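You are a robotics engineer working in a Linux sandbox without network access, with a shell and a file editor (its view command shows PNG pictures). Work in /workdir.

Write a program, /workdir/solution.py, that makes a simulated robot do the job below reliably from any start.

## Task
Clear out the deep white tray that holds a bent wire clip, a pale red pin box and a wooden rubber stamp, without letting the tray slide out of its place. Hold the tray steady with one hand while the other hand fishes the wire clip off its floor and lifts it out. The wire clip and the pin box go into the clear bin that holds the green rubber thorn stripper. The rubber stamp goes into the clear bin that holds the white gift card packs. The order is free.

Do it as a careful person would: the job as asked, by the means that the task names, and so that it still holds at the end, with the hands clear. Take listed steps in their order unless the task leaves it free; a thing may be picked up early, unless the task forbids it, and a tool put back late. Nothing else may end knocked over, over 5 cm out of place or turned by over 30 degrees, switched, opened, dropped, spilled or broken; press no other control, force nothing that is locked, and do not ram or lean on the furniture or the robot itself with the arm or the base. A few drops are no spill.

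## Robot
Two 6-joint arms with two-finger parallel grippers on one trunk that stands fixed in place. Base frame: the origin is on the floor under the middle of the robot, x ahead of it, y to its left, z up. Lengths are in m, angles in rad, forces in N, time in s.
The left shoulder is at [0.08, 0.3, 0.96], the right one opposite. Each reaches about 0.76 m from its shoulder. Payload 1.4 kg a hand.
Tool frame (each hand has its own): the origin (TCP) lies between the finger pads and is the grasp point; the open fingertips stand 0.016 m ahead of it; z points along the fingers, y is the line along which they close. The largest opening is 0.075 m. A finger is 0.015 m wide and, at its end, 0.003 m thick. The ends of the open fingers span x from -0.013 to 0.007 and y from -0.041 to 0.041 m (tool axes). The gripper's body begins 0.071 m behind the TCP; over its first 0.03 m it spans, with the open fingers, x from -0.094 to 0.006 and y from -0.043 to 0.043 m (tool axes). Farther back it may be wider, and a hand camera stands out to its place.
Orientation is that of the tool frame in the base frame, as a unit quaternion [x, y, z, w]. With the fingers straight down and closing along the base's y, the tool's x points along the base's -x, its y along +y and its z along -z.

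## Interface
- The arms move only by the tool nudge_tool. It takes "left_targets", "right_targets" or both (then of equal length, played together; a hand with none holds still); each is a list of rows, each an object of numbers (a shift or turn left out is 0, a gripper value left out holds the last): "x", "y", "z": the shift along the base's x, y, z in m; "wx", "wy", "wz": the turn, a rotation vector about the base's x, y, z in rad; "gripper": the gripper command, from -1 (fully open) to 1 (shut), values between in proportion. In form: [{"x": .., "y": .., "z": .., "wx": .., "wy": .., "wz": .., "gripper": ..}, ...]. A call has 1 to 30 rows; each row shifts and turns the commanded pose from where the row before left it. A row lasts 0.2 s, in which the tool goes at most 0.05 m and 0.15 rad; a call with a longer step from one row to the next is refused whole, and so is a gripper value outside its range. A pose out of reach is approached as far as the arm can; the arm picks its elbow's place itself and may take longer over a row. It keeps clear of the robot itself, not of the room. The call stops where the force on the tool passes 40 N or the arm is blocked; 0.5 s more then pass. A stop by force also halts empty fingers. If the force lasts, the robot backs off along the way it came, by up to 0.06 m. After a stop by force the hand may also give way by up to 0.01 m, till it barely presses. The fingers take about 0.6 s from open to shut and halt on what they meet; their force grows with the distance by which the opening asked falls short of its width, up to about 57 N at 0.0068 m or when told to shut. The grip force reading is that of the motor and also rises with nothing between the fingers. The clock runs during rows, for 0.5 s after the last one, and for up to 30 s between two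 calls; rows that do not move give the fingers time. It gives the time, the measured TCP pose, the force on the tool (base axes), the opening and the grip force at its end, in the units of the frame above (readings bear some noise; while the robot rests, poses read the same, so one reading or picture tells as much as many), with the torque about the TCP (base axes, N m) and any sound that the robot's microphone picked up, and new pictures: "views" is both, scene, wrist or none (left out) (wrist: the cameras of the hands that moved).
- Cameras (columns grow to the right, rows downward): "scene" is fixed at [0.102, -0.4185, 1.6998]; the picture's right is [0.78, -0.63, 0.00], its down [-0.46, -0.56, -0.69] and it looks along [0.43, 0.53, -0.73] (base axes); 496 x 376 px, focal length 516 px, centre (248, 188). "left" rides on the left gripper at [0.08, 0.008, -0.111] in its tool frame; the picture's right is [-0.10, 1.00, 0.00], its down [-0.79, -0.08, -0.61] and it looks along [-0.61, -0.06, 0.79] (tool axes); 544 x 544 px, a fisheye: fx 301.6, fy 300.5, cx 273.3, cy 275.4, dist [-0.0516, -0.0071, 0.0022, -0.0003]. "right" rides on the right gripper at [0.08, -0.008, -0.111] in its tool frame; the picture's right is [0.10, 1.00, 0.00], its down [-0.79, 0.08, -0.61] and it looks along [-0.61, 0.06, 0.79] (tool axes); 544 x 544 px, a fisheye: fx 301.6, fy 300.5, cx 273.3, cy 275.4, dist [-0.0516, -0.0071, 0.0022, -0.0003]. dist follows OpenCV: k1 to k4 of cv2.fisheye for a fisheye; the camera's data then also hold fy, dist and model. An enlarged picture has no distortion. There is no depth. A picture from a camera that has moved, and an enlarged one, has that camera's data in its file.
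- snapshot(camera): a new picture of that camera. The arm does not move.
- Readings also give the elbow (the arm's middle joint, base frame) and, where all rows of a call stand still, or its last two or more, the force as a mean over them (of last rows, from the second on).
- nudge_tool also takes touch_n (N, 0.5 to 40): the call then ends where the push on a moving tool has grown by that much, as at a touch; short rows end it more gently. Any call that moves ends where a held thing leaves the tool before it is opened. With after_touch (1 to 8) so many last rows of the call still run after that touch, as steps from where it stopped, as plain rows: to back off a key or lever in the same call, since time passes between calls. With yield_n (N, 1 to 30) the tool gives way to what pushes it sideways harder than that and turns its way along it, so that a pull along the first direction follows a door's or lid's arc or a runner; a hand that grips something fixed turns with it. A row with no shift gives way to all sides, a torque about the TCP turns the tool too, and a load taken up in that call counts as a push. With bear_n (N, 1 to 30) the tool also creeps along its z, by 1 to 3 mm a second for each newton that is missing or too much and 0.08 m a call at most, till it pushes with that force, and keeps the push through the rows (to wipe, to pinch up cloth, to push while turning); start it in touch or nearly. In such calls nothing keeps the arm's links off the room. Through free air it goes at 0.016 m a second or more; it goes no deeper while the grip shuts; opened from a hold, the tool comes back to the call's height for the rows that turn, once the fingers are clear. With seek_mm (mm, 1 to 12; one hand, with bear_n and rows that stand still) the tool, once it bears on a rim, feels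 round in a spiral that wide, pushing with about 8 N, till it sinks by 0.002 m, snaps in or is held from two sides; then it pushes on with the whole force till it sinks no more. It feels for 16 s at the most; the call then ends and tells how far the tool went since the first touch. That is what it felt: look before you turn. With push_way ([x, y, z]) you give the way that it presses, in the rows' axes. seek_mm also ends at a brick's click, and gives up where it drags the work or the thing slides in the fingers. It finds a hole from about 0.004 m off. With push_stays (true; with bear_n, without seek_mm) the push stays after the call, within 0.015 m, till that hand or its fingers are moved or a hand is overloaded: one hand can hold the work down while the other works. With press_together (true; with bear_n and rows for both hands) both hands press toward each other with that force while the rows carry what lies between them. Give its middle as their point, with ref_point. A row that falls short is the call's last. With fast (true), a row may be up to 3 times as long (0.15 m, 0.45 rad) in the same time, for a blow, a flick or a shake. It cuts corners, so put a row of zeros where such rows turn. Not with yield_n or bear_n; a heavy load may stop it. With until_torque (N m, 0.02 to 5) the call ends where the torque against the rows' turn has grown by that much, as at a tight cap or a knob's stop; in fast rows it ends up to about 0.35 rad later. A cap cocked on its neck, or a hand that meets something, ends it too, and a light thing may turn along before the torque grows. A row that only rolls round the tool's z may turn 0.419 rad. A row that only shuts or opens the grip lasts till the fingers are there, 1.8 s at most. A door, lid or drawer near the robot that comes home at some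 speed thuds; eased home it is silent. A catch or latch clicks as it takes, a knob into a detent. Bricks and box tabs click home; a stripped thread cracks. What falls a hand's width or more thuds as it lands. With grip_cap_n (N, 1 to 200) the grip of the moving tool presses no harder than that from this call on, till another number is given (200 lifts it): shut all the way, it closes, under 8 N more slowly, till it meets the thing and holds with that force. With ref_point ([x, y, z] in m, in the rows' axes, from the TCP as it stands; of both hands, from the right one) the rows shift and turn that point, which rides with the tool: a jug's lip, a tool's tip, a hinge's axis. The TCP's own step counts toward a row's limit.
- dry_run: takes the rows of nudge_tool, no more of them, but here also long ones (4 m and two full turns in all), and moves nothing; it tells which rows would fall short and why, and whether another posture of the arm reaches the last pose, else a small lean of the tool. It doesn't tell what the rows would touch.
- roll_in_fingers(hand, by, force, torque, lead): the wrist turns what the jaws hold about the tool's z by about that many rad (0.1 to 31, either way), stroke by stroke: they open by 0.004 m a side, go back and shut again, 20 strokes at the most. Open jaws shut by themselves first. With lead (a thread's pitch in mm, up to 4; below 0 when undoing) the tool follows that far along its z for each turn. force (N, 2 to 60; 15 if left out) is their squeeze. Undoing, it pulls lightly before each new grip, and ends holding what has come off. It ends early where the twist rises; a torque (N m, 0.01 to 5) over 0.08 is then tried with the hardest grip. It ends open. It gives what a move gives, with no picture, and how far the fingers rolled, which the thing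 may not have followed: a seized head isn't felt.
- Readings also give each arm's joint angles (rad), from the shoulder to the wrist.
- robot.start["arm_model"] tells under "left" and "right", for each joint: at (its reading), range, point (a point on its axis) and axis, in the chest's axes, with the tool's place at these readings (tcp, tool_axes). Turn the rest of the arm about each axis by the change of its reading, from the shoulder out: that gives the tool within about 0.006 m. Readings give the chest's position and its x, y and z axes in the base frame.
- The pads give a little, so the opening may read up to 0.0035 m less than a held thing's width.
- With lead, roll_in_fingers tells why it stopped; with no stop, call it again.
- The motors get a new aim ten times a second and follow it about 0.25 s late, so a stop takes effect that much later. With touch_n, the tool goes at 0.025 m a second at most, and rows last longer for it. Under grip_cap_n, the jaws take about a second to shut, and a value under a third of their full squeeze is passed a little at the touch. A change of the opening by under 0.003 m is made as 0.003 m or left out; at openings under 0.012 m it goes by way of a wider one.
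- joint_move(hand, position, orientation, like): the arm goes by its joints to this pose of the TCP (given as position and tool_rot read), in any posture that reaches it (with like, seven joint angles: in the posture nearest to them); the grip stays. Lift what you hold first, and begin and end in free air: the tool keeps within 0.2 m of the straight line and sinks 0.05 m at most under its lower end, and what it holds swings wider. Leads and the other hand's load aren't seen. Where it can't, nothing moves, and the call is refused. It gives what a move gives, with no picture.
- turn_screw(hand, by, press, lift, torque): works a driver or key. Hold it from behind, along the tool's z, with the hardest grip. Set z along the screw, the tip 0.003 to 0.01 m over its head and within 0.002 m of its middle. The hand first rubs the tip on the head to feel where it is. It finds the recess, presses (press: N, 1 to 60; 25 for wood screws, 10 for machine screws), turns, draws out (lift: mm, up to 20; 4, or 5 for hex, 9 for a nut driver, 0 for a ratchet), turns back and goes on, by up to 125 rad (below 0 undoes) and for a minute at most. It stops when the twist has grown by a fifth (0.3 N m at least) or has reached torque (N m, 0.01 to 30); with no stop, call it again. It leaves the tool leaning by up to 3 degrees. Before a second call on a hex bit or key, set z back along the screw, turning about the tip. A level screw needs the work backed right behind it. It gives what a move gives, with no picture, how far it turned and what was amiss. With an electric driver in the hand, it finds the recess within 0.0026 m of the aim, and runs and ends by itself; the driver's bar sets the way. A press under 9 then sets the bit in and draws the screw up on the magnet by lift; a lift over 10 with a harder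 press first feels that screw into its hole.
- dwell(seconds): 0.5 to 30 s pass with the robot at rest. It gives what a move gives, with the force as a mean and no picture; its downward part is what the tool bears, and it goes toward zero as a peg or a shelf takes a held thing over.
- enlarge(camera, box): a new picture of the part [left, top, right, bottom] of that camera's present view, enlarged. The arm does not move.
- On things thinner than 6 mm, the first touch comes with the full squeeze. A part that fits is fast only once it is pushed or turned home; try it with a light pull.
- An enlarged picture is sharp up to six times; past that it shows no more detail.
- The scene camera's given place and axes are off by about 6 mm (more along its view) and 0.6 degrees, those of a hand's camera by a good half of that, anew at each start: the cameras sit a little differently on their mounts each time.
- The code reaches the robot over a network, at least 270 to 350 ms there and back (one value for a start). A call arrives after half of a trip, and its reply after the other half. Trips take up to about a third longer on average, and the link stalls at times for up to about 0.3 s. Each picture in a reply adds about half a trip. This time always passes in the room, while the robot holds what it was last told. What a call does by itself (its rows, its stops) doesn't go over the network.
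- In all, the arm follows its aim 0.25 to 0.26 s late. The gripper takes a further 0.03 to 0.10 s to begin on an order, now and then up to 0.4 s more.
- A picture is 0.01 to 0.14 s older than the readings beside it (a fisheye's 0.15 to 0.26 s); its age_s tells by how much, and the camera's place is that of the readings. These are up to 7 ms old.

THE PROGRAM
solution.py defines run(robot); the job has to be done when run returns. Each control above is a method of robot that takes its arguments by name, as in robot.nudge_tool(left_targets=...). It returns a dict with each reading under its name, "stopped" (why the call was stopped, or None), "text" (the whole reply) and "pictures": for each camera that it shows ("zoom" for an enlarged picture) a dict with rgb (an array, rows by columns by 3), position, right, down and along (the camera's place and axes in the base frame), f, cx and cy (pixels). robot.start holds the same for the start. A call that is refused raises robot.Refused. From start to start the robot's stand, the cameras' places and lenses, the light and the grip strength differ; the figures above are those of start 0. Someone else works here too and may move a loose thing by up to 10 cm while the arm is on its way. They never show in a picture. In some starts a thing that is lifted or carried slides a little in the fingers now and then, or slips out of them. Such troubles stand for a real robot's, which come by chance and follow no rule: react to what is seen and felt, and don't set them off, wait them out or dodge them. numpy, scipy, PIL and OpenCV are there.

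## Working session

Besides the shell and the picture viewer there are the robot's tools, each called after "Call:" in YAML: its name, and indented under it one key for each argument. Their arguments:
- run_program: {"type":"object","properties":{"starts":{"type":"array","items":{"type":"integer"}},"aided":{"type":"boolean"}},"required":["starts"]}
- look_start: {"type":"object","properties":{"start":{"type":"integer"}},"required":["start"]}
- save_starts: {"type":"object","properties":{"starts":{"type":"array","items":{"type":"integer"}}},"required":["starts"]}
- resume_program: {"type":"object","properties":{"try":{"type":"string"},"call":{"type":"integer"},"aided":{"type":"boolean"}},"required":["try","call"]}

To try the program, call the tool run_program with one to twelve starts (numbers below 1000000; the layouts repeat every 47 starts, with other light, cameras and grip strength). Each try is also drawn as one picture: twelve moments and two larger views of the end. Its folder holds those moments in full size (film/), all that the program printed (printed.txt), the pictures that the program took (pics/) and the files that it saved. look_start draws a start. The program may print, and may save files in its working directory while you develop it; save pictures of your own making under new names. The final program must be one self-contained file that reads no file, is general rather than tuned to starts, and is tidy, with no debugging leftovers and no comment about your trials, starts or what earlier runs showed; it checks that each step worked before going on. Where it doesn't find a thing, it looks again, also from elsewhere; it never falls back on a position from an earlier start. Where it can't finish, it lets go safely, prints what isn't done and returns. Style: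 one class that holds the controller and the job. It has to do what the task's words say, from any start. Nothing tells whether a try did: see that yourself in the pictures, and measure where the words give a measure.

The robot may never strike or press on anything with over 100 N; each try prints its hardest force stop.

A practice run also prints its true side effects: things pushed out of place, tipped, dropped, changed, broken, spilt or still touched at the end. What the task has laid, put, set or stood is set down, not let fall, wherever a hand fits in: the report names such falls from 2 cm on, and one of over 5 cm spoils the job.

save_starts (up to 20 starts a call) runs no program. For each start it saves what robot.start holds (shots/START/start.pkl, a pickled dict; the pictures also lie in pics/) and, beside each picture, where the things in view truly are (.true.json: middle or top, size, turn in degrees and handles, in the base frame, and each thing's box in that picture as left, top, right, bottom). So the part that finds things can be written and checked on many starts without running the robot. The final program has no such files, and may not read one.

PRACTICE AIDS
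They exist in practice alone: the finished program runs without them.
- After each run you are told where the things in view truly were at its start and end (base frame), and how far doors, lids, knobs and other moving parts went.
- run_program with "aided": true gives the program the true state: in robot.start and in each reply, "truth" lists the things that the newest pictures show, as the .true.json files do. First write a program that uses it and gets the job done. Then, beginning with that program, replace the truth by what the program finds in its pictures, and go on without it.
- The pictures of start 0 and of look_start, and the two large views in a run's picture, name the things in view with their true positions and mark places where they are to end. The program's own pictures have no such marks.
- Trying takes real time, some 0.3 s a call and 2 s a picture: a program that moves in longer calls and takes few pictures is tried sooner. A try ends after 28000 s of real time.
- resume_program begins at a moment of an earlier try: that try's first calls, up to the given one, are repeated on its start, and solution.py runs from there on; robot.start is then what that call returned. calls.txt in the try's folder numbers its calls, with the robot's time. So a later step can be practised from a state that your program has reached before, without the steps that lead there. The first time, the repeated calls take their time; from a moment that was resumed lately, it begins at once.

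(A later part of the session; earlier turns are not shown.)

```bash
cd /workdir; cat src/f_job.py src/z_run.py
```

```text
# ---------------------------------------------------------------- the controller and the job

class Setback(Exception):
    """A step that did not work."""


class TrayJob:
    ROUNDS, ATTEMPTS = 2, 4
    # Spread of the errors of an arm: its joints, its stand (shift, turn), its tool (shift, turn).
    ARM_ERRORS = np.r_[np.radians([1.2, 2.5, 2.8, 3.0, 1.5, 3.0]), [0.009] * 3, np.radians([0.5] * 3),
                       [0.0015] * 3, np.radians([0.5] * 3)]
    TRAY_ERRORS = np.r_[0.005, 0.005, 0.012, np.radians([0.6, 0.6, 1.5])]
    # How far a thing may shift and turn in the fingers, in the tool's axes.
    SLIDE = np.array([0.008, 0.003, 0.008, 0.12, 0.3, 0.12])
    RELEASE = 0.013
    WALL_OPENING = 0.032

    def __init__(self, robot):
        self.robot, self.state = robot, robot.start
        self.rng = np.random.default_rng(0)
        self.hands = self.left, self.right = self.new_hand("left", 1), self.new_hand("right", -1)
        self.scene = view_of(robot.start["pictures"]["scene"])
        self.containers = [SimpleNamespace(**shape, frame=None, contents=np.zeros((0, 3)), later=None)
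                           for shape in (TRAY, TOOL_BIN, CARD_BIN)]
        self.tray, tool_bin, card_bin = self.containers
        self.things = stamp, self.clip, box = rubber_stamp(), wire_clip(), pin_box()
        self.errands = (card_bin, [stamp]), (tool_bin, [self.clip, box])
        self.holder, self.setbacks = None, 0

    def new_hand(self, side, sign):
        start = self.robot.start
        chain = arm_chain(start["arm_model"][side], pose(start["chest position"], np.transpose(start["chest axes"])))
        tool = pose(start[side + "_position"], Rotation.from_quat(start[side + "_tool_rot"]).as_matrix())
        hand = SimpleNamespace(
            side=side, sign=sign, chain=chain, model=chain, errors=np.zeros(18), cast=None, load=None,
            covariance=np.diag(self.ARM_ERRORS ** 2), mount=inv(tool) @ view_of(start["pictures"][side]).frame)
        hand.aim = self.joints(hand)
        return hand

    # ------------------------------------------------------------ moving

    def joints(self, hand):
        return np.array(self.state[hand.side + "_joint angles"])[hand.chain.moving]

    def where(self, hand):
        return forward(hand.model, self.joints(hand))[0]

    def aimed(self, hand):
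        return forward(hand.model, hand.aim)[0]

    def width(self, hand):
        return self.state[hand.side + "_grip_width"]

    def send(self, hand, aims, opening=None, **options):
        """Plays these joint aims as rows."""
        frames = forward(hand.chain, np.vstack([hand.aim, aims]))[0]
        rows = []
        for step in step_between(frames[:-1], frames[1:]):
            count = int(max(norm(step[:3]) / 0.049, norm(step[3:]) / 0.149)) + 1
            rows += [dict(zip(("x", "y", "z", "wx", "wy", "wz"), (step / count).tolist())) for _ in range(count)]
        if opening is not None:
            rows[0]["gripper"] = float(np.clip(1 - 2 * opening / FULL_OPENING, -1, 1))
        for first in range(0, len(rows), 30):
            self.state = self.robot.nudge_tool(**{hand.side + "_targets": rows[first:first + 30]}, **options)
            if self.state["stopped"] or any("out of reach" in key for key in self.state):
                hand.aim = self.joints(hand)
                raise Setback(f"the {hand.side} arm stopped: {self.state['stopped'] or 'out of reach'}")
        hand.aim = aims[-1]

    def move(self, hand, goal, pace):
        """A straight line to the goal, which is a true pose of the tool."""
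        start = self.aimed(hand)
        step = step_between(start, goal)
        count = int(max(norm(step[:3]), norm(step[3:]) / 5) / pace) + 1
        self.send(hand, inverse(hand.model, nudged(start, np.linspace(0, step, count + 1)[1:]))[0])

    def settle(self, hand, goal, tolerance, press=0.012, slack=0.0):
        """Leads the soft arm by as much as it trails, downward by press at most.  False if it is held up.

        The tool may end below the goal by the slack.
        """
        goal, gain, last = reachable(hand.model, goal), 1.0, np.zeros(3)
        for left in range(8, -1, -1):
            error, askew = np.split(step_between(self.where(hand), goal), 2)
            error[2] -= np.clip(error[2], 0, slack)
            lack, lead = norm(error / tolerance), self.aimed(hand)[:3, 3] - goal[:3, 3]
            pressing = error[2] < -0.002 and lead[2] < 0.001 - press
            if not left or pressing or (lack < 1 and norm(askew) < 0.06):
                return lack < 2
            gain, last = np.where(error * last < 0, gain / 2, gain).clip(0.3), error
            lead = np.clip(lead + gain * error, [-0.015, -0.015, -press], 0.015)
            self.move(hand, pose(lead) @ goal, np.clip(norm(error) / 4, 0.003, 0.015))

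    def lower(self, hand, goal, press=0.012):
        """Comes down on the goal by stages, and ends where something is in the way.  Gives the height left."""
        for height in (0.04, 0.022, 0.01):
            if self.where(hand)[2, 3] > goal[2, 3] + height + 0.006:
                if not self.settle(hand, raised(goal, height), [0.003, 0.003, 0.006], slack=0.008):
                    break
        else:
            self.settle(hand, goal, 0.003, press)
        return self.where(hand)[2, 3] - goal[2, 3]

    def above(self, hand, tools):
        """The poses raised until the hand and its load clear all that stands on the table."""
        points = hand_points(FULL_OPENING)
        if hand.load:
            points = np.vstack([points, carry(hand.held, hand.load.corners)])
        for _ in range(2):
            lowest = carry(reachable(hand.model, tools), points)[..., 2].min(-1)
            tools = raised(tools, np.maximum(SAFE_HEIGHT - lowest, 0))
        return tools

    def rise(self, hand):
        if self.above(hand, self.where(hand))[2, 3] > self.where(hand)[2, 3] + 0.012:
            self.move(hand, self.above(hand, self.aimed(hand)), 0.015)

    def travel(self, hand, tool, pace=0.04, opening=None):
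        """Up, and across to above the pose."""
        self.rise(hand)
        goal = self.above(hand, tool)
        joints = inverse(hand.model, goal)[0]
        count = int(max(norm(goal[:3, 3] - self.aimed(hand)[:3, 3]), np.abs(joints - hand.aim).max() / 3) / pace) + 1
        path = forward(hand.model, np.linspace(hand.aim, joints, count + 1)[1:])[0]
        self.send(hand, inverse(hand.model, self.above(hand, path))[0], opening)

    def grip(self, hand, opening, force=None):
        self.send(hand, hand.aim[None], opening, **({"grip_cap_n": force} if force else {}))
        return self.width(hand)

    def park(self, hand):
        rest = pose([0.35, 0.3 * hand.sign, TABLE + 0.16], tool_axes(0.0, 45.0))
        if norm(step_between(self.aimed(hand), rest)) > 0.05:
            self.travel(hand, rest, opening=FULL_OPENING)

    # ------------------------------------------------------------ looking

    def zoom(self, point, radius):
        """The scene camera's enlarged picture of a place, with the forearms blanked out."""
        height, width = self.scene.rgb.shape[:2]
        half = max(radius * self.scene.focal[0] / norm(point - self.scene.frame[:3, 3]) / height, 1 / 12)
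        half = min(half, 0.5) * np.array([width, height])
        middle = np.clip(project(self.scene, point), half, [width, height] - half)
        box = [int(round(value)) for value in (*(middle - half), *(middle + half))]
        view = view_of(self.robot.enlarge(camera="scene", box=box)["pictures"]["zoom"], self.scene.frame)
        view.cast = self.scene.cast
        for hand in self.hands:
            elbow, wrist = forward(hand.model, self.joints(hand))[2][2:4]
            for spot in np.linspace(elbow, wrist, 20)[:-2]:
                size = 0.052 * view.focal[0] / norm(spot - view.frame[:3, 3])
                pixel = project(view, spot).clip(-9999, 9999).astype(int).tolist()
                cv2.circle(view.rgb, pixel, int(size), (np.nan,) * 3, -1)
        return view

    def look(self, hand):
        """A picture from the hand's camera."""
        self.send(hand, hand.aim[None], views="wrist")
        picture = self.state["pictures"][hand.side]
        if hand.cast is None:
            pictures = (self.robot.start["pictures"][hand.side], picture)
            hand.mount = pose(-fit_fingers([view_of(each, hand.mount) for each in pictures])) @ hand.mount
        view, spots = view_of(picture, self.where(hand) @ hand.mount), TABLE_SPOTS
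        view.anchored = self.tray.frame is not None and self.anchor(hand, view)
        if view.anchored:
            spots = spots[~inside(self.tray, spots, -0.01) & ~behind_wall(self.tray, view.frame[:3, 3], spots, -0.01)]
        if hand.cast is None:
            hand.cast = colour_cast(view, spots)
        view.cast = hand.cast
        return view

    def anchor(self, hand, view):
        """Corrects the model of the arm, and the view's place, by the tray's rim if the view shows it."""
        tray = self.tray.frame
        cameras = [forward(corrected(hand.chain, hand.errors + change), self.joints(hand))[0] @ hand.mount
                   for change in 1e-5 * np.eye(18)]
        effect = step_between(tray, view.frame @ inv(cameras) @ tray).T / 1e-5
        hand.covariance[:6, :6] += np.radians(0.25) ** 2 * np.eye(6)
        fit = fit_rim(view, tray, effect @ hand.covariance @ effect.T, self.rng)
        if fit.score < 40:
            return False
        rows = fit.jacobian[fit.seen] @ effect
        gain = hand.covariance @ rows.T @ inv(rows @ hand.covariance @ rows.T + 4 * np.eye(len(rows)))
        hand.errors = hand.errors + gain @ fit.jacobian[fit.seen] @ fit.step
        hand.covariance = hand.covariance - gain @ rows @ hand.covariance
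        hand.model = corrected(hand.chain, hand.errors)
        view.frame = self.where(hand) @ hand.mount
        return True

    def look_from(self, hand, eye, sights):
        """Takes the hand's camera to near the eye, turned so that the sights show above the fingers."""
        axes = tool_axes(*grid(np.arange(-90, 91, 15.0), np.arange(20, 71, 10.0), np.arange(-120, 121, 30.0)).T)
        tools = pose(eye - axes @ hand.mount[:3, 3], axes)
        lift = np.maximum(SAFE_HEIGHT - carry(tools, hand_points(FULL_OPENING))[..., 2].min(-1), 0)
        tools = raised(tools, lift)
        joints, strain = inverse(hand.model, tools)
        rays = carry(inv(tools @ hand.mount), np.vstack(sights))
        rays /= norm(rays, axis=-1, keepdims=True)
        missed = (ramp(rays[..., 2], 0.75, 0.5) + ramp(rays[..., 1], -0.2, 0.2)).mean(-1)
        cost = missed + 0.03 * norm(joints - hand.aim, axis=1) + 5 * lift + 10 * strain
        self.travel(hand, tools[cost.argmin()], opening=FULL_OPENING)
        return self.look(hand)

    # ------------------------------------------------------------ finding

    def guesses(self, container, others):
        """Where the container may be: at its last place, or where the scene camera or a hand's camera shows it."""
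        if container.frame is not None:
            yield container.frame
        marks = () if container is self.tray and container.frame is not None else container.marks
        for hand in (None, *self.hands):
            if hand:
                middle = np.array([*WORK_MIDDLE, TABLE])
                view = self.look_from(hand, middle + [-0.15, 0.12 * hand.sign, 0.36], [TABLE_SPOTS[::97]])
                self.park(hand)
            else:
                view = self.scene = view_of(self.robot.snapshot(camera="scene")["pictures"]["scene"], self.scene.frame)
                view.cast = colour_cast(view, TABLE_SPOTS)
            yaws = np.arange(-90, 90, 3.0)
            yield find_outline([view], container, WORK_MIDDLE, WORK_REACH, yaws, 0.002, marks, others).frame

    def outline_near(self, container, frame, views):
        return find_outline(views, container, frame[:2, 3], np.full(2, 0.02), yaw_of(frame) + np.arange(-8, 9) / 2, 0.001)

    def survey(self):
        """Clears the view and finds the tray and the bins."""
        self.let_go()
        for count, container in enumerate(self.containers):
            for guess in self.guesses(container, self.containers[:count]):
                view = self.zoom(guess[:3, 3], norm(container.half) + 0.015)
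                found = self.outline_near(container, guess, [view])
                if found.score > 0.38:
                    break
            else:
                raise Setback(f"the {container.name} was not found")
            if container is self.tray:
                self.fit_tray(view, found.frame)
            else:
                container.frame = found.frame
            container.views = [view]

    def fit_tray(self, view, guess):
        """Places the tray by its rim.  It stands level, so the first fit also corrects the scene camera."""
        errors = self.TRAY_ERRORS * (1 if self.tray.frame is None else np.array([1, 1, 0.02, 0.02, 0.02, 1]))
        fit = fit_rim(view, guess, np.diag(errors ** 2), self.rng)
        seen = nudged(guess, fit.step) if fit.score > 30 else guess
        self.tray.frame = pose([*seen[:2, 3], self.tray.rim], about_z(yaw_of(seen)))
        view.frame = self.scene.frame = self.tray.frame @ inv(seen) @ self.scene.frame

    def inspect(self, hand, container):
        """Looks into the tray, and from three sides into the bin.  After a setback the viewpoints are others."""
        def look_into(target, eye, sights):
            eye = np.array(eye) * [1, hand.sign, 1] + self.rng.uniform(-0.005, 0.005, 3) * min(self.setbacks, 5)
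            corners = grid([-1, 0, 1], [-1, 0, 1], [-1])
            sights = [carry(each.frame, corners * [*each.half, 0.03]) for each in (target, target, *sights)]
            target.views.append(self.look_from(hand, target.frame[:3, 3] + eye, sights))

        for eye in ([-0.14, -0.02, 0.195], [-0.07, 0.13, 0.2]):
            look_into(self.tray, eye, [])
        if not any(view.anchored for view in self.tray.views[1:]):
            raise Setback(f"the {hand.side} camera does not show the tray where it was")
        for eye in ([-0.02, 0.13, 0.145], [-0.17, 0, 0.125]):
            look_into(container, eye, [self.tray])
        look_into(container, [-0.06, -0.13, 0.155], [])
        container.frame = self.outline_near(container, container.frame, container.views).frame
        container.contents = contents_of(container, [self.tray.views[-1], *container.views], self.tray)

    def fit(self, thing, views, seeds, former=()):
        return fit_thing(thing, views, seeds, lambda frames: unrest(thing, frames), self.tray, self.rng, former)

    def search(self, thing, views, spots, former=()):
        """The best match for the thing near one of the spots.  Once it has been handled, it may lean any way."""
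        seeds = lying_poses(thing, spots, np.arange(0, 360, 15.0))
        if thing.frame is not None and norm(spots[:, :2] - thing.frame[:2, 3], axis=1).min() < 0.02:
            seeds = np.concatenate([seeds, [thing.frame] * 10])
        fits = [self.fit(thing, views, seeds, former)]
        if thing.tries and not thing.done:
            steps = self.rng.normal(size=(30000, 6)) * np.repeat([0.008, 1.6], 3)
            fits.append(self.fit(thing, views, nudged(fits[0].frame, steps), former))
        return max(fits, key=lambda fit: fit.score)

    def find_in_tray(self, thing):
        fit = self.search(thing, self.tray.views, floor_spots(self.tray, 0.01))
        if fit.score < 0.36:
            return False
        thing.frame, thing.views, thing.done = fit.frame, self.tray.views, False
        return True

    def find(self, thing, container):
        """Looks for the thing in the tray, in its bin, and then all about them and on their rims."""
        views = container.views + self.tray.views
        if self.find_in_tray(thing):
            thing.former = views
        elif not self.find_among(thing, container, floor_spots(container, 0.01), container.views):
            low, high = np.sort([self.tray.frame[:2, 3], container.frame[:2, 3]], 0) + [[-0.1, -0.19], [0.14, 0.19]]
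            about = grid(*map(np.arange, low, high, [0.014] * 2), [FLOOR, container.rim])
            if not self.find_among(thing, container, about, views) and not thing.done:
                thing.frame = None

    def find_among(self, thing, container, spots, views):
        fit = self.search(thing, views, spots, thing.former[:len(views)])
        if np.sort(fit.matches)[-3:].sum() < 0.8:
            return False
        thing.frame, thing.views = fit.frame, views
        thing.done = inside(container, fit.frame[:3, 3], 0.005) and fit.frame[2, 3] < container.rim - 0.005
        return True

    def recheck(self, hand, thing):
        """Takes a closer look at the thing, to place it better and to see whether it has been moved."""
        fresh = [self.look(hand), self.zoom(thing.frame[:3, 3], 0.14)]
        shifts = grid(*[np.arange(-0.11, 0.111, 0.01)] * 2, [0])
        shifts = shifts[inside(self.tray, thing.frame[:3, 3] + shifts, 0.02) == inside(self.tray, thing.frame[:3, 3])]
        seeds = pose(thing.frame[:3, 3] + shifts[:, None], about_z(np.arange(0, 360, 15.0)) @ thing.frame[:3, :3])
        anew = self.fit(thing, fresh, seeds.reshape(-1, 4, 4))
        kept = self.fit(thing, fresh + thing.views, thing.frame[None])
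        if anew.matches.sum() > max(kept.matches[:2].sum(), 0.2) + 0.3:
            if norm(thing.frame[:3, 3] - thing.doubted) > 0.005:
                thing.doubted = thing.frame[:3, 3]
                raise Setback(f"the {thing.name} seems to have been moved")
        thing.frame, thing.views = kept.frame, fresh + thing.views

    def ground(self, without=None):
        """The model of what a hand must keep clear of."""
        clouds = [container.contents for container in self.containers]
        clouds += [cloud_of(thing) for thing in self.things if thing.frame is not None and thing is not without]
        if self.holder:
            clouds.append(carry(self.where(self.holder), hand_points(np.linspace(0, 0.02, 3))).reshape(-1, 3))
        return ground_of(self.containers, clouds)

    # ------------------------------------------------------------ the steps of the job

    def choose_place(self, hand, thing, held, width, container):
        ground = self.ground(without=thing)
        return plan_place(hand, thing, held, width + self.RELEASE, container, ground, container.later, self.rng)

    def grips_for(self, hand, thing, heading, spread):
        """A thing that is already in its bin is taken up again only where there is room to spare."""
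        return plan_grips(hand, thing, heading + np.array([-spread, spread]), self.ground(),
                          self.ground(without=thing), 0.004 if thing.done else 0.001, self.rng)

    def choose_grip(self, hand, thing, container):
        """The grip with which the thing can best be both taken and set down in the container, if there is one."""
        grips = self.grips_for(hand, thing, facing(hand.model, thing.frame), 70)
        grips = [grip for grip in grips if grip.score > max(grips[0].score - 0.008, 0)]
        grips = [grip for k, grip in enumerate(grips) if all(abs(grip.heading - g.heading) > 20 for g in grips[:k])]
        for grip in grips:
            grip.place = self.choose_place(hand, thing, inv(grip.tool) @ thing.frame, grip.width, container)
        return max(grips, key=lambda grip: grip.score + 0.5 * grip.place.score, default=None)

    def hold_tray(self, hand, grip):
        """Pinches the tray's wall, out of the way of the other hand's grip."""
        avoid = carry(raised(grip.tool, np.array([0, 0.05, 0.1])), hand_points(grip.opening)).reshape(-1, 3)
        hold = plan_wall_grip(hand, self.tray, self.WALL_OPENING, self.ground(), avoid)
        if hold.score < -0.01:
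            raise Setback("there is no room to hold the tray")
        self.travel(hand, hold.tool, opening=self.WALL_OPENING)
        self.settle(hand, raised(hold.tool, 0.045), 0.008)
        if not self.look(hand).anchored:
            raise Setback(f"the {hand.side} camera does not show the tray where it was")
        self.holder = hand
        if self.lower(hand, hold.tool) > 0.007:
            raise Setback("the hand did not get down over the tray's wall")
        if not EMPTY < self.grip(hand, 0, 10) < 0.009:
            raise Setback("the fingers did not close on the tray's wall")
        self.doubt_tray()

    def release_tray(self):
        if self.holder:
            hand = self.holder
            self.grip(hand, self.WALL_OPENING)
            self.holder = None
            self.park(hand)
            self.doubt_tray()

    def doubt_tray(self):
        """Lets the next look correct the arms more freely, for a touch may have shifted the tray."""
        for hand in self.hands:
            hand.covariance[6:12, 6:12] += np.diag(np.r_[[0.002] * 3, np.radians([0.5] * 3)] ** 2)

    def approach(self, hand, thing, grip):
        """Comes down to just over the thing, looking at it twice on the way.  Gives the final grip."""
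        self.travel(hand, grip.tool, opening=grip.opening)
        self.recheck(hand, thing)
        self.settle(hand, raised(grip.tool, max(0.048, self.tray.rim + 0.028 - grip.tool[2, 3])), 0.008)
        self.recheck(hand, thing)
        grips = self.grips_for(hand, thing, grip.heading, 8)
        if not grips:
            raise Setback(f"there is no room to grip the {thing.name}")
        return grips[0]

    def draw_out(self, hand, other, thing):
        """Draws a thing away from the tray's wall with the fingertips, while the other hand holds the tray."""
        touch = plan_touch(hand, thing, self.ground(without=thing))
        if touch.score < 0 or not inside(self.tray, thing.frame[:3, 3]):
            raise Setback(f"there is no room to grip the {thing.name}")
        self.hold_tray(other, touch)
        self.travel(hand, touch.tool, opening=touch.opening)
        self.recheck(hand, thing)
        self.lower(hand, raised(touch.tool, -0.004))
        inward = (self.tray.frame[:3, 3] - thing.frame[:3, 3]) * [1, 1, 0]
        self.move(hand, pose(0.035 * inward / norm(inward)) @ self.aimed(hand), 0.004)
        self.rise(hand)

    def pick(self, hand, thing, grip):
        self.grip(hand, grip.opening)
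        self.settle(hand, raised(grip.tool, self.where(hand)[2, 3] - grip.tool[2, 3]), [0.005, 0.005, 0.012])
        if self.lower(hand, grip.tool) > 0.006:
            raise Setback(f"the hand did not get down to the {thing.name}")
        hand.held, thing.done = inv(self.where(hand)) @ thing.frame, False
        hand.span = self.grip(hand, 0, thing.squeeze)
        if hand.span < EMPTY or abs(hand.span - grip.width) > 0.009:
            self.grip(hand, grip.opening)
            raise Setback(f"the fingers missed the {thing.name}")
        hand.load = thing
        self.rise(hand)
        self.check_load(hand)

    def still_loaded(self, hand):
        if self.width(hand) < max(EMPTY, 0.3 * hand.span):
            hand.load.fallen, hand.load = True, None
        return hand.load is not None

    def check_load(self, hand):
        """Sees how the thing now sits in the fingers."""
        thing = hand.load
        views = [self.look(hand), self.zoom(self.where(hand)[:3, 3] - 0.04 * UP, 0.14)]
        if not self.still_loaded(hand):
            raise Setback(f"the {thing.name} slipped out of the fingers")
        tool = self.where(hand)

        def slid(frames):
            return 0.01 * ((step_between(np.eye(4), inv(tool) @ frames @ inv(hand.held)) / self.SLIDE) ** 2).sum(-1)

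        seeds = tool @ nudged(np.eye(4), 1.3 * self.SLIDE * self.rng.normal(size=(3000, 6))) @ hand.held
        fit = fit_thing(thing, views, seeds, slid, self.tray, self.rng, least=0.1)
        if fit.matches.sum() > 0.4:
            hand.held = inv(tool) @ fit.frame

    def set_down(self, hand, container, least_score=-np.inf, most_height=np.inf):
        """Carries the load over the container, lowers it until it rests, and lets go."""
        thing = hand.load
        self.travel(hand, self.choose_place(hand, thing, hand.held, self.width(hand), container).tool, 0.025)
        self.fit_tray(self.zoom(self.tray.frame[:3, 3], 0.16), self.tray.frame)
        self.check_load(hand)
        place = self.choose_place(hand, thing, hand.held, self.width(hand), container)
        if place.score < least_score:
            raise Setback(f"the {thing.name} has slid too far in the fingers")
        self.travel(hand, place.tool, 0.02)
        if self.lower(hand, raised(place.tool, -place.sink), press=0.008) > place.sink + most_height:
            raise Setback(f"something is in the way of the {thing.name}")
        thing.frame, thing.fallen = self.where(hand) @ hand.held, False
        self.grip(hand, self.width(hand) + self.RELEASE + 0.001)
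        hand.load = None
        self.rise(hand)

    def transfer(self, hand, other, things, container):
        """Takes the first of the things to the container, where it leaves room for the second."""
        thing = things[0]
        thing.tries += 1
        container.contents, container.later = apart_from(thing, container.contents), None
        following = self.choose_grip(hand, things[1], container) if len(things) > 1 and not things[1].done else None
        container.later = following and following.place
        grip = self.choose_grip(hand, thing, container)
        if not grip:
            return self.draw_out(hand, other, thing)
        if thing is self.clip and inside(self.tray, thing.frame[:3, 3]):
            self.hold_tray(other, grip)
        self.pick(hand, thing, self.approach(hand, thing, grip))
        self.release_tray()
        self.set_down(hand, container, grip.place.score - 0.012 * (thing.tries + 0.5), 0.01 + 0.006 * thing.tries)

    def fill(self, container, things):
        """Takes the things to their bin one by one, and looks after each where they all are.

        A thing that has fallen into the bin is taken up again and set down in a proper place.
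        """
        for _ in range(len(things) + 1):
            self.survey()
            hand, other = self.hands if container.frame[1, 3] > self.tray.frame[1, 3] else self.hands[::-1]
            self.inspect(hand, container)
            for thing in self.things:
                if any(thing is each for each in things):
                    self.find(thing, container)
                elif not thing.done:
                    self.find_in_tray(thing)
            waiting = [thing for thing in things
                       if thing.frame is not None and (not thing.done or thing.fallen and thing.tries < 4)]
            if not waiting:
                break
            self.transfer(hand, other, sorted(waiting, key=lambda thing: thing.tries // 3), container)
        for thing in things:
            if not thing.done:
                raise Setback(f"the {thing.name} was not seen in its bin")

    def let_go(self):
        """Frees both hands and parks them; a load goes back into the tray."""
        self.release_tray()
        for hand in self.hands:
            if hand.load:
                self.grip(hand, 0, hand.load.squeeze)
                if self.still_loaded(hand):
                    self.set_down(hand, self.tray)
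            self.park(hand)

    def attempt(self, step, *arguments):
        try:
            step(*arguments)
            return True
        except (Setback, self.robot.Refused) as setback:
            print(f"Setback: {setback}.")
            self.setbacks += 1
            return False

    def run(self):
        for container, things in self.errands * self.ROUNDS:
            for _ in range(self.ATTEMPTS):
                if not all(thing.done for thing in things):
                    self.attempt(self.fill, container, things)
        if not any(self.attempt(self.let_go) for _ in range(3)):
            print("Not done: the hands are not clear.")
        for container, things in self.errands:
            for thing in things:
                print(f"{'Done' if thing.done else 'Not done'}: the {thing.name} into the {container.name}.")


def run(robot):
    TrayJob(robot).run()
```

```bash
cd /workdir; cat dev/dbg.py; echo ------; cat dev/drop.py | tail -40; echo -----; cat dev/x6.py; cat dev/x5.py; cat dev/lib.py; ls runs | tail -20
```

```text
import pickle,time,traceback
np.set_printoptions(linewidth=200,suppress=True,precision=1)
LOG=open('log.txt','w'); FITS=[]; JOB=None
def P(*a,**k): print(*a,**k,file=LOG); LOG.flush()
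def ht(T):
    z=T[:3,2]; return 'h%.0f t%.0f'%(np.degrees(np.arctan2(z[1],z[0])),np.degrees(np.arccos(-z[2])))
def rel(T,c=None): return ((T[:3,3]-(c or JOB.tray).frame[:3,3]*[1,1,0])*1e3).round().astype(int)
def vid(v): return getattr(v,'id',-1)
_ft,_fo,_fr,_pg,_pp,_pw=fit_thing,find_outline,fit_rim,plan_grips,plan_place,plan_wall_grip
def fit_thing(thing,views,seeds,penalty,tray,rng,former=(),least=-1):
    t=time.process_time();f=_ft(thing,views,seeds,penalty,tray,rng,former,least)
    tr=JOB.truth.get(thing.name.split()[-1]);e=''
    if tr and 'tray' in JOB.truth:
        p=carry(f.frame,thing.points);mid=(p.min(0)+p.max(0))/2
        e=' err %s y%.0f t%.0f'%(((mid-tray.frame[:3,3]*[1,1,0]-(np.array(tr['centre'])-np.array(JOB.truth['tray']['centre'])*[1,1,0]))*1e3).round(),tr['yaw'],tr['tilt'])
    P('   fit',thing.name,[vid(v) for v in views],'n',len(seeds),rel(f.frame),'yaw %.0f lean %.0f gap %.0f'%(yaw_of(f.frame),np.degrees(lean_of(thing,f.frame)),1e3*(underside(thing,f.frame)-FLOOR)),'m',(f.matches*100).round().astype(int),'%.1fs'%(time.process_time()-t)+e)
    FITS.append((thing.name,[vid(v) for v in views],f.frame,f.matches,tray.frame));return f
def find_outline(views,shape,*a):
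    f=_fo(views,shape,*a);P('   outline',shape.name[-12:],[vid(v) for v in views],'%.2f'%f.score,f.frame[:2,3]*1e3,'%.1f'%yaw_of(f.frame));return f
def fit_rim(*a):
    f=_fr(*a);JOB.lastfit=f;return f
def plan_grips(hand,thing,sector,g,g0,lr,rng):
    G=_pg(hand,thing,sector,g,g0,lr,rng)
    P('   grips',*['%.0f %s %s o%.0f w%.0f c%.0f |'%(p.score*1e3,rel(p.tool),ht(p.tool),p.opening*1e3,p.width*1e3,1e3*clearance(g,carry(p.tool,hand_points(p.opening)))) for p in G[:3]]);return G
def plan_place(hand,thing,held,op,c,g,spare,rng):
    q=_pp(hand,thing,held,op,c,g,spare,rng);F=q.tool@held
    P('   place %.0f'%(q.score*1e3),rel(F,c),ht(q.tool),'perch %.0f sink %.0f lean %.0f cl %.0f %.0f'%((underside(thing,F)-FLOOR)*1e3,q.sink*1e3,np.degrees(lean_of(thing,F)),1e3*clearance(g,carry(F,thing.points)),1e3*clearance(g,carry(q.tool,hand_points(op)))))
    JOB.plans.append((thing.name,F,q.tool,op,c.frame,(g[...,0]*1e4).astype(np.uint16)));return q
def plan_wall_grip(*a):
    w=_pw(*a);P('   wall %.0f'%(w.score*1e3),rel(w.tool),ht(w.tool));return w
class Spy:
    def __init__(s,robot): s.r=robot;s.start=robot.start;s.Refused=robot.Refused;s.n=0
    def __getattr__(s,k):
        def call(**a):
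            s.n+=1;r=getattr(s.r,k)(**a);JOB.see(r);return r
        return call
class Dbg(TrayJob):
    def __init__(s,robot):
        global JOB
        JOB=s;s.log=[];s.views=[];s.truth={};s.plans=[];s.see(robot.start);super().__init__(Spy(robot))
    def see(s,r):
        t=r.get('truth') or []
        if isinstance(t,dict): t=t.get('things',[])
        for x in t:
            k={'ribbon tray':'tray'}.get(x['name'],x['name'].split()[-1] if x['name'] in('rubber stamp','bent wire clip','pin box') else x['name'])
            old=s.truth.get(k);s.truth[k]=x
            if old and k in('tray','tool bin','card bin','stamp','clip','box','lace roll') and (norm(np.subtract(old['centre'],x['centre']))>.0025): P('   TRUTH',k,np.multiply(old['centre'],1e3),'->',np.multiply(x['centre'],1e3),x['yaw'],x['tilt'])
        if 'text' in r and 'time_s' in r:
            L=[l for l in r['text'].split('\n') if l and not l.startswith(('left_','right_','chest','time_s','truth')) and 'allow a turn' not in l and 'picture' not in l]
            if L: P('   TEXT',str(L)[:300])
    def send(s,hand,aims,opening=None,**o):
        a0=hand.aim;q0=s.joints(hand)
        try: super().send(hand,aims,opening,**o)
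        finally: s.log.append(dict(h=hand.side,a0=a0,q0=q0,aims=aims,q=s.joints(hand),T=s.where(hand),A=s.aimed(hand),r={k:v for k,v in s.state.items() if k!='pictures'},o=o,op=opening,n=s.robot.n))
    def keep(s,kind,v,T):
        v.id=len(s.views);s.views.append((kind,s.robot.n,{**vars(v),'rgb':np.nan_to_num(v.rgb).astype(np.uint8)},T));return v
    def look(s,hand):
        p=s.where(hand);v=super().look(hand);d=step_between(p,s.where(hand));s.keep(hand.side,v,s.where(hand))
        P('  look',v.id,hand.side,'call',s.robot.n,'sc %.0f'%s.lastfit.score,d[:3]*1e3,np.degrees(d[3:]));return v
    def zoom(s,p,r): return s.keep('scene',super().zoom(p,r),None)
    def settle(s,hand,goal,*a,**k):
        n=s.robot.n;e=super().settle(hand,goal,*a,**k)
        P('  settle',rel(goal),'calls',s.robot.n-n,e,'lack',step_between(s.where(hand),goal)[:3]*1e3,'lead',step_between(s.where(hand),s.aimed(hand))[:3]*1e3,s.state[hand.side+'_ft_force']);return e
    def grip(s,hand,o,f=None):
        p=s.where(hand);w=super().grip(hand,o,f);P('  grip %.0f -> %.1f'%(o*1e3,w*1e3),s.state[hand.side+'_grasp_force'],'moved',step_between(p,s.where(hand))[:3]*1e3);return w
    def check_load(s,hand):
        h=hand.held;v=super().check_load(hand);d=step_between(np.eye(4),hand.held@inv(h));P('  slid',d[:3]*1e3,np.degrees(d[3:]),'w',s.width(hand));return v
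    def fit_tray(s,v,g):
        super().fit_tray(v,g);P('  tray sc %.0f'%s.lastfit.score,s.tray.frame[:2,3]*1e3,'%.1f'%yaw_of(s.tray.frame))
    def save(s): pickle.dump(dict(log=s.log,views=s.views,fits=FITS,plans=s.plans,tray=s.tray.frame,tool=s.containers[1].frame,card=s.containers[2].frame,scene=s.scene.frame,err={h.side:h.errors for h in s.hands}),open('log.pkl','wb'))
def wrap(name):
    def f(s,*a,**k):
        P(name,*[getattr(x[0] if isinstance(x,list) else x,'name',getattr(x,'side','')) for x in a],'t%.0f'%s.state['time_s'],'call',s.robot.n)
        try: return getattr(TrayJob,name)(s,*a,**k)
        except Setback as e: P('SETBACK in',name,e);raise
    setattr(Dbg,name,f)
for n in 'fill transfer survey inspect find hold_tray draw_out approach pick set_down'.split():
    if hasattr(TrayJob,n): wrap(n)
def run(robot):
    j=Dbg(robot)
    try: j.run()
    finally: j.save();P('END t%.0f'%j.state['time_s'],[t.done for t in j.things])
------
    def look(s,hand):
        p=s.where(hand);v=super().look(hand);d=step_between(p,s.where(hand));s.keep(hand.side,v,s.where(hand))
        P('  look',v.id,hand.side,'call',s.robot.n,'sc %.0f'%s.lastfit.score,d[:3]*1e3,np.degrees(d[3:]));return v
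    def zoom(s,p,r): return s.keep('scene',super().zoom(p,r),None)
    def settle(s,hand,goal,*a,**k):
        n=s.robot.n;e=super().settle(hand,goal,*a,**k)
        P('  settle',rel(goal),'calls',s.robot.n-n,e,'lack',step_between(s.where(hand),goal)[:3]*1e3,'lead',step_between(s.where(hand),s.aimed(hand))[:3]*1e3,s.state[hand.side+'_ft_force']);return e
    def grip(s,hand,o,f=None):
        p=s.where(hand);w=super().grip(hand,o,f);P('  grip %.0f -> %.1f'%(o*1e3,w*1e3),s.state[hand.side+'_grasp_force'],'moved',step_between(p,s.where(hand))[:3]*1e3);return w
    def check_load(s,hand):
        h=hand.held;v=super().check_load(hand);d=step_between(np.eye(4),hand.held@inv(h));P('  slid',d[:3]*1e3,np.degrees(d[3:]),'w',s.width(hand));return v
    def fit_tray(s,v,g):
        super().fit_tray(v,g);P('  tray sc %.0f'%s.lastfit.score,s.tray.frame[:2,3]*1e3,'%.1f'%yaw_of(s.tray.frame))
    def save(s): pickle.dump(dict(log=s.log,views=s.views,fits=FITS,plans=s.plans,tray=s.tray.frame,tool=s.containers[1].frame,card=s.containers[2].frame,scene=s.scene.frame,err={h.side:h.errors for h in s.hands}),open('log.pkl','wb'))
def wrap(name):
    def f(s,*a,**k):
        P(name,*[getattr(x[0] if isinstance(x,list) else x,'name',getattr(x,'side','')) for x in a],'t%.0f'%s.state['time_s'],'call',s.robot.n)
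        try: return getattr(TrayJob,name)(s,*a,**k)
        except Setback as e: P('SETBACK in',name,e);raise
    setattr(Dbg,name,f)
for n in 'fill transfer survey inspect find hold_tray draw_out approach pick set_down'.split():
    if hasattr(TrayJob,n): wrap(n)
def run(robot):
    j=Dbg(robot)
    try: j.run()
    finally: j.save();P('END t%.0f'%j.state['time_s'],[t.done for t in j.things])

_send=Dbg.send
def send(s,hand,aims,opening=None,**o):
    if not hasattr(s,'drng'):
        s.drng=np.random.default_rng(int(s.robot.start['pictures']['scene']['rgb'].sum())); s.todo={t.name:s.drng.uniform(.07,.31) for t in s.things}; s.path=0; s.todo['pin box']=s.drng.uniform(.19,.25)
    if not hand.load: s.path=0
    elif hand.load.name in s.todo:
        p=forward(hand.chain,np.vstack([hand.aim,aims]))[0][:,:3,3]; c=s.path+np.cumsum(norm(np.diff(p,axis=0),axis=1)); s.path=c[-1]
        if c[-1]>s.todo[hand.load.name]:
            k=np.argmax(c>s.todo.pop(hand.load.name)); _send(s,hand,aims[:k+1]); P('DROP',hand.load.name,rel(s.where(hand)),'path %.2f'%c[k])
            s.grip(hand,s.width(hand)+.008); s.robot.dwell(seconds=1); s.grip(hand,0); hand.aim=s.joints(hand)
            raise Setback('dropped on purpose')
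    _send(s,hand,aims,opening,**o)
Dbg.send=send
-----
exec(open('/workdir/dev/lib.py').read())
# repeats the searches in the tray of a run
def truth_at(L,n):
    tr={}
    for e in L['log']:
        if e['n']<=n:
            t=e['r'].get('truth') or []; t=t.get('things',[]) if isinstance(t,dict) else t
            tr.update({x['name']:x for x in t})
    return tr
rng=np.random.default_rng(0)
for run in sys.argv[2:]:
    L=pickle.load(open('runs/%s/log.pkl'%run,'rb'))
    for name,ids,F,m,trayF in L['fits']:
        if len(ids)!=3 or ids[0]>110 or name.split()[-1] not in sys.argv[1]: continue
        tr=truth_at(L,L['views'][ids[-1]][1]+6); tt=tr[name if 'clip' not in name else 'bent wire clip']
        if abs(tt['centre'][1]-tr['ribbon tray']['centre'][1])>.125: continue
        t={'pin box':pin_box,'rubber stamp':rubber_stamp,'wire clip':wire_clip}[name]()
        tray=SimpleNamespace(**TRAY,frame=trayF); vs=[thaw(L['views'][k][2]) for k in ids]
        f=fit_thing(t,vs,lying_poses(t,floor_spots(tray,.01),np.arange(0,360,15.)),lambda fr:unrest(t,fr),tray,rng)
        def err(F):
            p=carry(F,t.points);mid=(p.min(0)+p.max(0))/2
            return '%s z%s'%(((mid-trayF[:3,3]*[1,1,0]-(np.array(tt['centre'])-np.array(tr['ribbon tray']['centre'])*[1,1,0]))*1e3).round(),F[2,:3])
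        print(run[2:],name[-5:],ids,'t',tt['tilt'],'| old',err(F),(m*100).round(),'| new',err(f.frame),(f.matches*100).round())
exec(open('/workdir/dev/lib.py').read())
L=pickle.load(open('runs/%s/log.pkl'%sys.argv[1],'rb'))
name=sys.argv[2]; t={'box':pin_box,'stamp':rubber_stamp,'clip':wire_clip}[name]()
ims=[];ev=[]
for k in map(int,sys.argv[3:]):
    v=thaw(L['views'][k][2]); F=[f[2] for f in L['fits'] if f[0]==t.name and k in f[1]][0]
    sc=v.focal[0]/norm(v.frame[:3,3]-F[:3,3]); e=evidence_of(t,v,sc)
    c=project(v,F[:3,3]); r=.075*sc
    M=np.array([[200/r,0,200-200/r*c[0]],[0,200/r,200-200/r*c[1]]])
    im=cv2.warpAffine(np.nan_to_num(v.rgb),M,(400,400)); e=np.dstack([cv2.warpAffine(e*127+128,M,(400,400))]*3)
    for p in project(v,carry(F,t.points[:60] if t.radius else t.corners))@M[:,:2].T+M[:,2]: cv2.circle(e,p.astype(int).tolist(),2,(255,0,0),-1)
    ims.append(im);ev.append(e)
show(ims+ev,len(ims),330)
import pickle,json,time,glob,sys,os
exec(''.join(open(f).read() for f in sorted(glob.glob('/workdir/src/[a-y]_*.py'))))
sys.path.insert(0,'/workdir/dev')
from cam import dots
np.set_printoptions(linewidth=200,suppress=True,precision=1)
def pic(f):
    p=json.load(open(f[:-4]+'.json')); p['rgb']=cv2.imread(f)[...,::-1].copy(); return p
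def thaw(v):
    v=SimpleNamespace(**v); v.rgb=v.rgb.astype(np.float32)
    if v.fisheye is not None:
        r,c=np.indices(v.rgb.shape[:2]); v.rgb[np.hypot(c-v.centre[0],r-v.centre[1])>0.985*v.focal[0]]=np.nan
    return v
def freeze(v): return {**vars(v),'rgb':np.nan_to_num(v.rgb).astype(np.uint8)}
def show(ims,cols,h=300,name='m'):
    ims=[cv2.resize(np.nan_to_num(i).clip(0,255).astype(np.uint8) if i.ndim==3 else np.dstack([np.nan_to_num(i).clip(0,255).astype(np.uint8)]*3),(int(h*i.shape[1]/i.shape[0]),h),interpolation=cv2.INTER_AREA) for i in ims]
    w=max(i.shape[1] for i in ims); ims=[np.pad(i,((0,0),(0,w-i.shape[1]),(0,0))) for i in ims]
    while len(ims)%cols: ims.append(ims[0]*0)
    cv2.imwrite('/workdir/view/%s.png'%name,np.vstack([np.hstack(ims[k:k+cols]) for k in range(0,len(ims),cols)])[...,::-1])

def load(run):
    L=pickle.load(open('/workdir/runs/%s/log.pkl'%run,'rb'))
    d=SimpleNamespace(**L)
    for k in('whole','scene','left','right'): setattr(d,k+'s',[thaw(v[2]) for v in L['views'] if v[0]==k])
    d.tray=SimpleNamespace(**TRAY,frame=L['tray']); d.tool=SimpleNamespace(**TOOL_BIN,frame=L['tool']); d.card=SimpleNamespace(**CARD_BIN,frame=L['card'])
    return d
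RUNS=['009_start3']+['010_start%d'%k for k in (7,8,10,12,14,19,20,22,24)]
016_start15
016_start16
016_start17
016_start18
016_start23
016_start25
016_start27
016_start28
016_start29
016_start30
017_start0
017_start1
017_start2
017_start3
017_start4
017_start5
018_start2
018_start4
018_start5
018_start6
```

```bash
cd /workdir; cp -r src src_v5; grep -v "^  settle\|^  look\|TEXT\|outline" runs/018_start6/log.txt | cut -c1-190 | head -120
```

```text
fill bin with the gift cards rubber stamp t0 call 0
survey t0 call 0
  tray sc 118 [554.3  63.3] -0.4
inspect right bin with the gift cards t10 call 10
find rubber stamp bin with the gift cards t47 call 20
   fit rubber stamp [0, 3, 4] n 38808 [  0 -75 930] yaw -178 lean 0 gap 0 m [88 76 91] 1.7s err [-0.  0.  0.] y0 t0
   fit wire clip [0, 3, 4] n 16632 [ -1  61 911] yaw -1 lean 0 gap -0 m [82 86 72] 0.9s err [-0.  1.  2.] y90 t3
   fit pin box [0, 3, 4] n 33264 [  0 -15 924] yaw 180 lean 0 gap 0 m [94 40 94] 1.6s err [-0.  0. -0.] y0 t0
transfer right left rubber stamp bin with the gift cards t47 call 20
   grips 27 [  2 -75 961] h-9 t46 o54 w27 c11 | 27 [ -3 -74 964] h-5 t43 o55 w27 c11 | 27 [  1 -73 966] h46 t40 o53 w27 c11 |
   place 28 [ 52 -16 931] h60 t48 perch 0 sink 0 lean 2 cl 10 9
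   place 25 [ 51 -16 930] h-17 t41 perch 0 sink 0 lean 1 cl 6 9
approach right rubber stamp  t47 call 20
   fit rubber stamp [8, 9] n 3696 [  1 -75 930] yaw -179 lean 0 gap 0 m [78 78] 0.8s err [1. 0. 0.] y0 t0
   fit rubber stamp [8, 9, 0, 3, 4] n 1 [  0 -75 930] yaw -179 lean 0 gap 0 m [77 79 87 77 91] 1.1s err [0. 0. 0.] y0 t0
   fit rubber stamp [10, 11] n 3696 [ -1 -75 930] yaw 180 lean 0 gap 0 m [67 70] 0.8s err [-1. -0.  0.] y0 t0
   fit rubber stamp [10, 11, 8, 9, 0, 3, 4] n 1 [  0 -75 930] yaw -178 lean 0 gap 0 m [66 70 77 79 87 77 91] 1.6s err [0. 0. 0.] y0 t0
   grips 27 [ -2 -74 962] h-10 t47 o54 w27 c11 |
pick right rubber stamp  t64 call 26
  grip 54 -> 54.1 0.2 moved [ 0.2  0.2 -0.1]
  grip 0 -> 26.2 25.7 moved [-0.2 -0.7  0.8]
   TRUTH stamp [540.  -7. 944.] -> [ 545.   -5. 1048.] 1.0 9
   fit rubber stamp [12, 13] n 3000 [   6  -75 1035] yaw 179 lean 9 gap 101 m [77 40] 0.9s err [ 4. -0. -2.] y1 t9
  slid [-0.2 -0.1 -2. ] [1.  0.2 3.3] w 0.0262
set_down right bin with the gift cards   t80 call 34
   place 30 [ 51 -15 931] h58 t48 perch 0 sink 0 lean 2 cl 10 9
   TRUTH stamp [ 545.   -5. 1048.] -> [ 605. -132. 1060.] 62.0 9
DROP rubber stamp [  62 -207 1076] path 0.25
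   TRUTH stamp [ 605. -132. 1060.] -> [ 606. -125.  943.] 62.0 0
  grip 34 -> 34.2 0.1 moved [-0.1  0.3 -0.2]
  grip 0 -> 1.0 0.0 moved [1.  0.3 1. ]
SETBACK in set_down dropped on purpose
SETBACK in transfer dropped on purpose
SETBACK in fill dropped on purpose
fill bin with the gift cards rubber stamp t93 call 38
survey t93 call 38
  grip 0 -> 1.0 0.0 moved [0. 0. 0.]
  tray sc 112 [554.3  63.1] -0.4
inspect right bin with the gift cards t97 call 43
find rubber stamp bin with the gift cards t127 call 53
   fit rubber stamp [14, 17, 18] n 38818 [ 22 -21 931] yaw -176 lean 0 gap 0 m [-1 -2 -2] 2.1s err [-52. 174.  -7.] y62 t0
   fit rubber stamp [14, 17, 18] n 30000 [ 14 -22 931] yaw -178 lean 0 gap -0 m [-1 -3 -2] 1.9s err [-60. 173.  -7.] y62 t0
   fit rubber stamp [16, 19, 20, 21] n 22680 [  65 -196  930] yaw 61 lean 0 gap 0 m [ 85  92 -55  81] 4.2s err [-1. -1.  0.] y62 t0
   fit rubber stamp [16, 19, 20, 21] n 30000 [  65 -196  930] yaw 60 lean 0 gap 0 m [ 85  92 -55  81] 4.6s err [-1. -1.  0.] y62 t0
   fit wire clip [14, 17, 18] n 16642 [ -1  61 911] yaw -1 lean 0 gap -0 m [81 87 70] 1.0s err [-0.  1.  2.] y90 t3
   fit pin box [14, 17, 18] n 33274 [  0 -15 924] yaw 180 lean 0 gap 0 m [103  45 103] 1.8s err [ 0.  0. -0.] y0 t0
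transfer right left rubber stamp bin with the gift cards t127 call 53
   grips 20 [  69 -197  971] h-2 t44 o75 w27 c7 | 20 [  69 -197  972] h-0 t43 o75 w27 c10 | 19 [  62 -198  974] h31 t41 o75 w27 c8 |
   place 18 [-66 -22 931] h33 t42 perch -0 sink 0 lean 2 cl -0 9
   place 10 [-65 -25 931] h64 t39 perch -0 sink 0 lean 2 cl -2 4
approach right rubber stamp  t127 call 53
   fit rubber stamp [22, 23] n 12216 [  66 -199  930] yaw -123 lean 0 gap 0 m [-42  75] 1.0s err [ 0. -4.  0.] y62 t0
   fit rubber stamp [22, 23, 16, 19, 20, 21] n 1 [  65 -197  930] yaw 59 lean 0 gap 0 m [-47  77  85  91 -55  82] 1.4s err [-1. -2.  0.] y62 t0
   fit rubber stamp [24, 25] n 12216 [  67 -198  930] yaw -122 lean 0 gap 0 m [-54  68] 1.1s err [ 1. -3.  0.] y62 t0
   fit rubber stamp [24, 25, 22, 23, 16, 19, 20, 21] n 1 [  65 -197  930] yaw 58 lean 0 gap 0 m [-58  70 -47  77  84  90 -56  83] 2.0s err [-1. -2.  0.] y62 t0
   grips 20 [  65 -197  974] h-1 t45 o70 w27 c8 |
pick right rubber stamp  t159 call 60
  grip 70 -> 70.1 0.0 moved [ 0.1 -0.1 -0.2]
  grip 0 -> 26.2 27.0 moved [-0.  -0.1  0. ]
   TRUTH stamp [ 606. -125.  943.] -> [ 610. -129. 1040.] 62.0 5
   fit rubber stamp [26, 27] n 3000 [  71 -199 1028] yaw 59 lean 6 gap 95 m [88 34] 0.9s err [ 3. -1. -0.] y62 t5
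  slid [-1.1 -0.3 -0.1] [-1.3 -0.9 -0. ] w 0.0262
set_down right bin with the gift cards   t177 call 68
   place 17 [-66 -21 931] h36 t42 perch 0 sink 0 lean 2 cl -0 8
   TRUTH stamp [ 610. -128. 1040.] -> [ 492. -158. 1048.] 99.0 3
  tray sc 83 [554.3  63.1] -0.4
   fit rubber stamp [29, 30] n 3000 [ -50 -229 1036] yaw 97 lean 4 gap 104 m [93 17] 0.9s err [-2. -2.  0.] y99 t3
  slid [-1.1  0.6 -0.1] [ 0.5  1.7 -1.4] w 0.0262
   place 16 [-66 -21 932] h34 t43 perch 0 sink 0 lean 3 cl -1 8
   TRUTH stamp [ 491. -158. 1048.] -> [ 491. -160. 1046.] 98.0 3
   TRUTH stamp [ 491. -160. 1046.] -> [ 492. -159.  982.] 98.0 3
   TRUTH stamp [ 492. -159.  982.] -> [ 491. -159.  966.] 98.0 3
   TRUTH stamp [ 491. -159.  966.] -> [ 491. -159.  956.] 98.0 3
   TRUTH stamp [ 491. -159.  956.] -> [ 492. -159.  946.] 98.0 2
   TRUTH stamp [ 492. -159.  946.] -> [ 491. -160.  943.] 98.0 0
  grip 40 -> 40.3 0.0 moved [ 0.3  0.1 -1.9]
survey t200 call 80
  tray sc 114 [554.3  63.2] -0.4
inspect right bin with the gift cards t202 call 84
find rubber stamp bin with the gift cards t232 call 94
   fit rubber stamp [31, 34, 35] n 38808 [ 20 -21 931] yaw -176 lean 0 gap 0 m [-1 -2 -2] 1.9s err [ 61. 209.  -7.] y98 t0
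   fit rubber stamp [31, 34, 35] n 30000 [ 14 -22 931] yaw -178 lean 0 gap 0 m [-1 -3 -2] 1.7s err [ 55. 208.  -7.] y98 t0
   fit rubber stamp [33, 36, 37, 38] n 22690 [ -50 -230  930] yaw -81 lean 0 gap 0 m [77 70 68 87] 4.2s err [-1.  0.  0.] y98 t0
   fit rubber stamp [33, 36, 37, 38] n 30000 [ -50 -229  930] yaw -81 lean 0 gap 0 m [77 69 67 86] 4.5s err [-1.  1.  0.] y98 t0
   fit wire clip [31, 34, 35] n 16642 [ -1  61 911] yaw -1 lean 0 gap -0 m [81 87 71] 0.9s err [-0.  1.  2.] y90 t3
   fit pin box [31, 34, 35] n 33274 [  0 -15 924] yaw 180 lean 0 gap 0 m [103  44 101] 1.7s err [-0.  0. -0.] y0 t0
fill bin with the thorn stripper wire clip t232 call 94
survey t232 call 94
  tray sc 113 [554.3  63.2] -0.4
inspect left bin with the thorn stripper t252 call 98
find wire clip bin with the thorn stripper t280 call 108
   fit wire clip [39, 42, 43] n 16642 [  0  61 911] yaw -1 lean 0 gap -0 m [81 84 80] 1.0s err [0. 1. 2.] y90 t3
find pin box bin with the thorn stripper t280 call 108
   fit pin box [39, 42, 43] n 33274 [  3 -15 924] yaw -0 lean 0 gap 0 m [103 -16 107] 1.8s err [ 3. -0.  0.] y0 t0
transfer left right wire clip bin with the thorn stripper t280 call 108
   grips 27 [  1 -15 933] h-0 t35 o75 w40 c11 | 27 [  3 -15 932] h0 t44 o74 w40 c11 | 25 [  9 -16 933] h-0 t43 o65 w40 c9 |
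   place 25 [-29 -12 925] h10 t34 perch 0 sink 0 lean 1 cl 6 6
   grips 17 [  7  75 931] h14 t35 o36 w5 c11 | 17 [ 12  77 925] h19 t39 o34 w6 c11 | 16 [  8  75 929] h14 t34 o34 w6 c10 |
   place 40 [-12  23 912] h-64 t34 perch 0 sink 0 lean 2 cl 4 6
   place 38 [ -9 -35 911] h-74 t32 perch -0 sink 0 lean 0 cl 10 11
   place 33 [-39 -10 911] h-31 t36 perch 0 sink 0 lean 0 cl 12 9
   place 38 [-58 -19 912] h-17 t22 perch -0 sink 0 lean 2 cl 6 9
hold_tray right  t280 call 108
   wall 9 [-73 -82 964] h76 t33
  grip 0 -> 2.9 12.5 moved [-1.5  0.2  0.1]
approach left wire clip  t308 call 115
   fit wire clip [48, 49] n 4176 [ -2  61 911] yaw -2 lean 0 gap -0 m [91 40] 0.5s err [-1.  1.  1.] y91 t2
   fit wire clip [48, 49, 39, 42, 43] n 1 [  0  61 911] yaw -1 lean 0 gap -0 m [81 39 81 82 80] 0.8s err [0. 1. 1.] y91 t2
   fit wire clip [50, 51] n 4152 [ -2  61 911] yaw -2 lean 0 gap -0 m [91 40] 0.5s err [-2.  1.  1.] y91 t2
   fit wire clip [50, 51, 48, 49, 39, 42, 43] n 1 [ -1  61 911] yaw -1 lean 0 gap -0 m [84 39 85 40 82 80 76] 1.0s err [-1.  1.  1.] y91 t2
   grips 17 [  9  75 930] h20 t36 o36 w5 c11 |
pick left wire clip  t320 call 123
  grip 36 -> 35.8 0.1 moved [ 0.3 -0.1  0.7]
   TRUTH clip [546. 125. 914.] -> [543. 126. 915.] 83.0 2
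  grip 0 -> 2.2 28.7 moved [-0.2  1.3 -2.2]
   TRUTH clip [543. 126. 915.] -> [ 542.  126. 1017.] 82.0 2
DROP wire clip [   9   76 1031] path 0.09
   TRUTH clip [ 542.  126. 1017.] -> [542. 126. 914.] 82.0 2
  grip 10 -> 10.2 0.2 moved [ 0.1 -0.6  0.6]
  grip 0 -> 0.0 9.1 moved [0.2 0.5 0. ]
```

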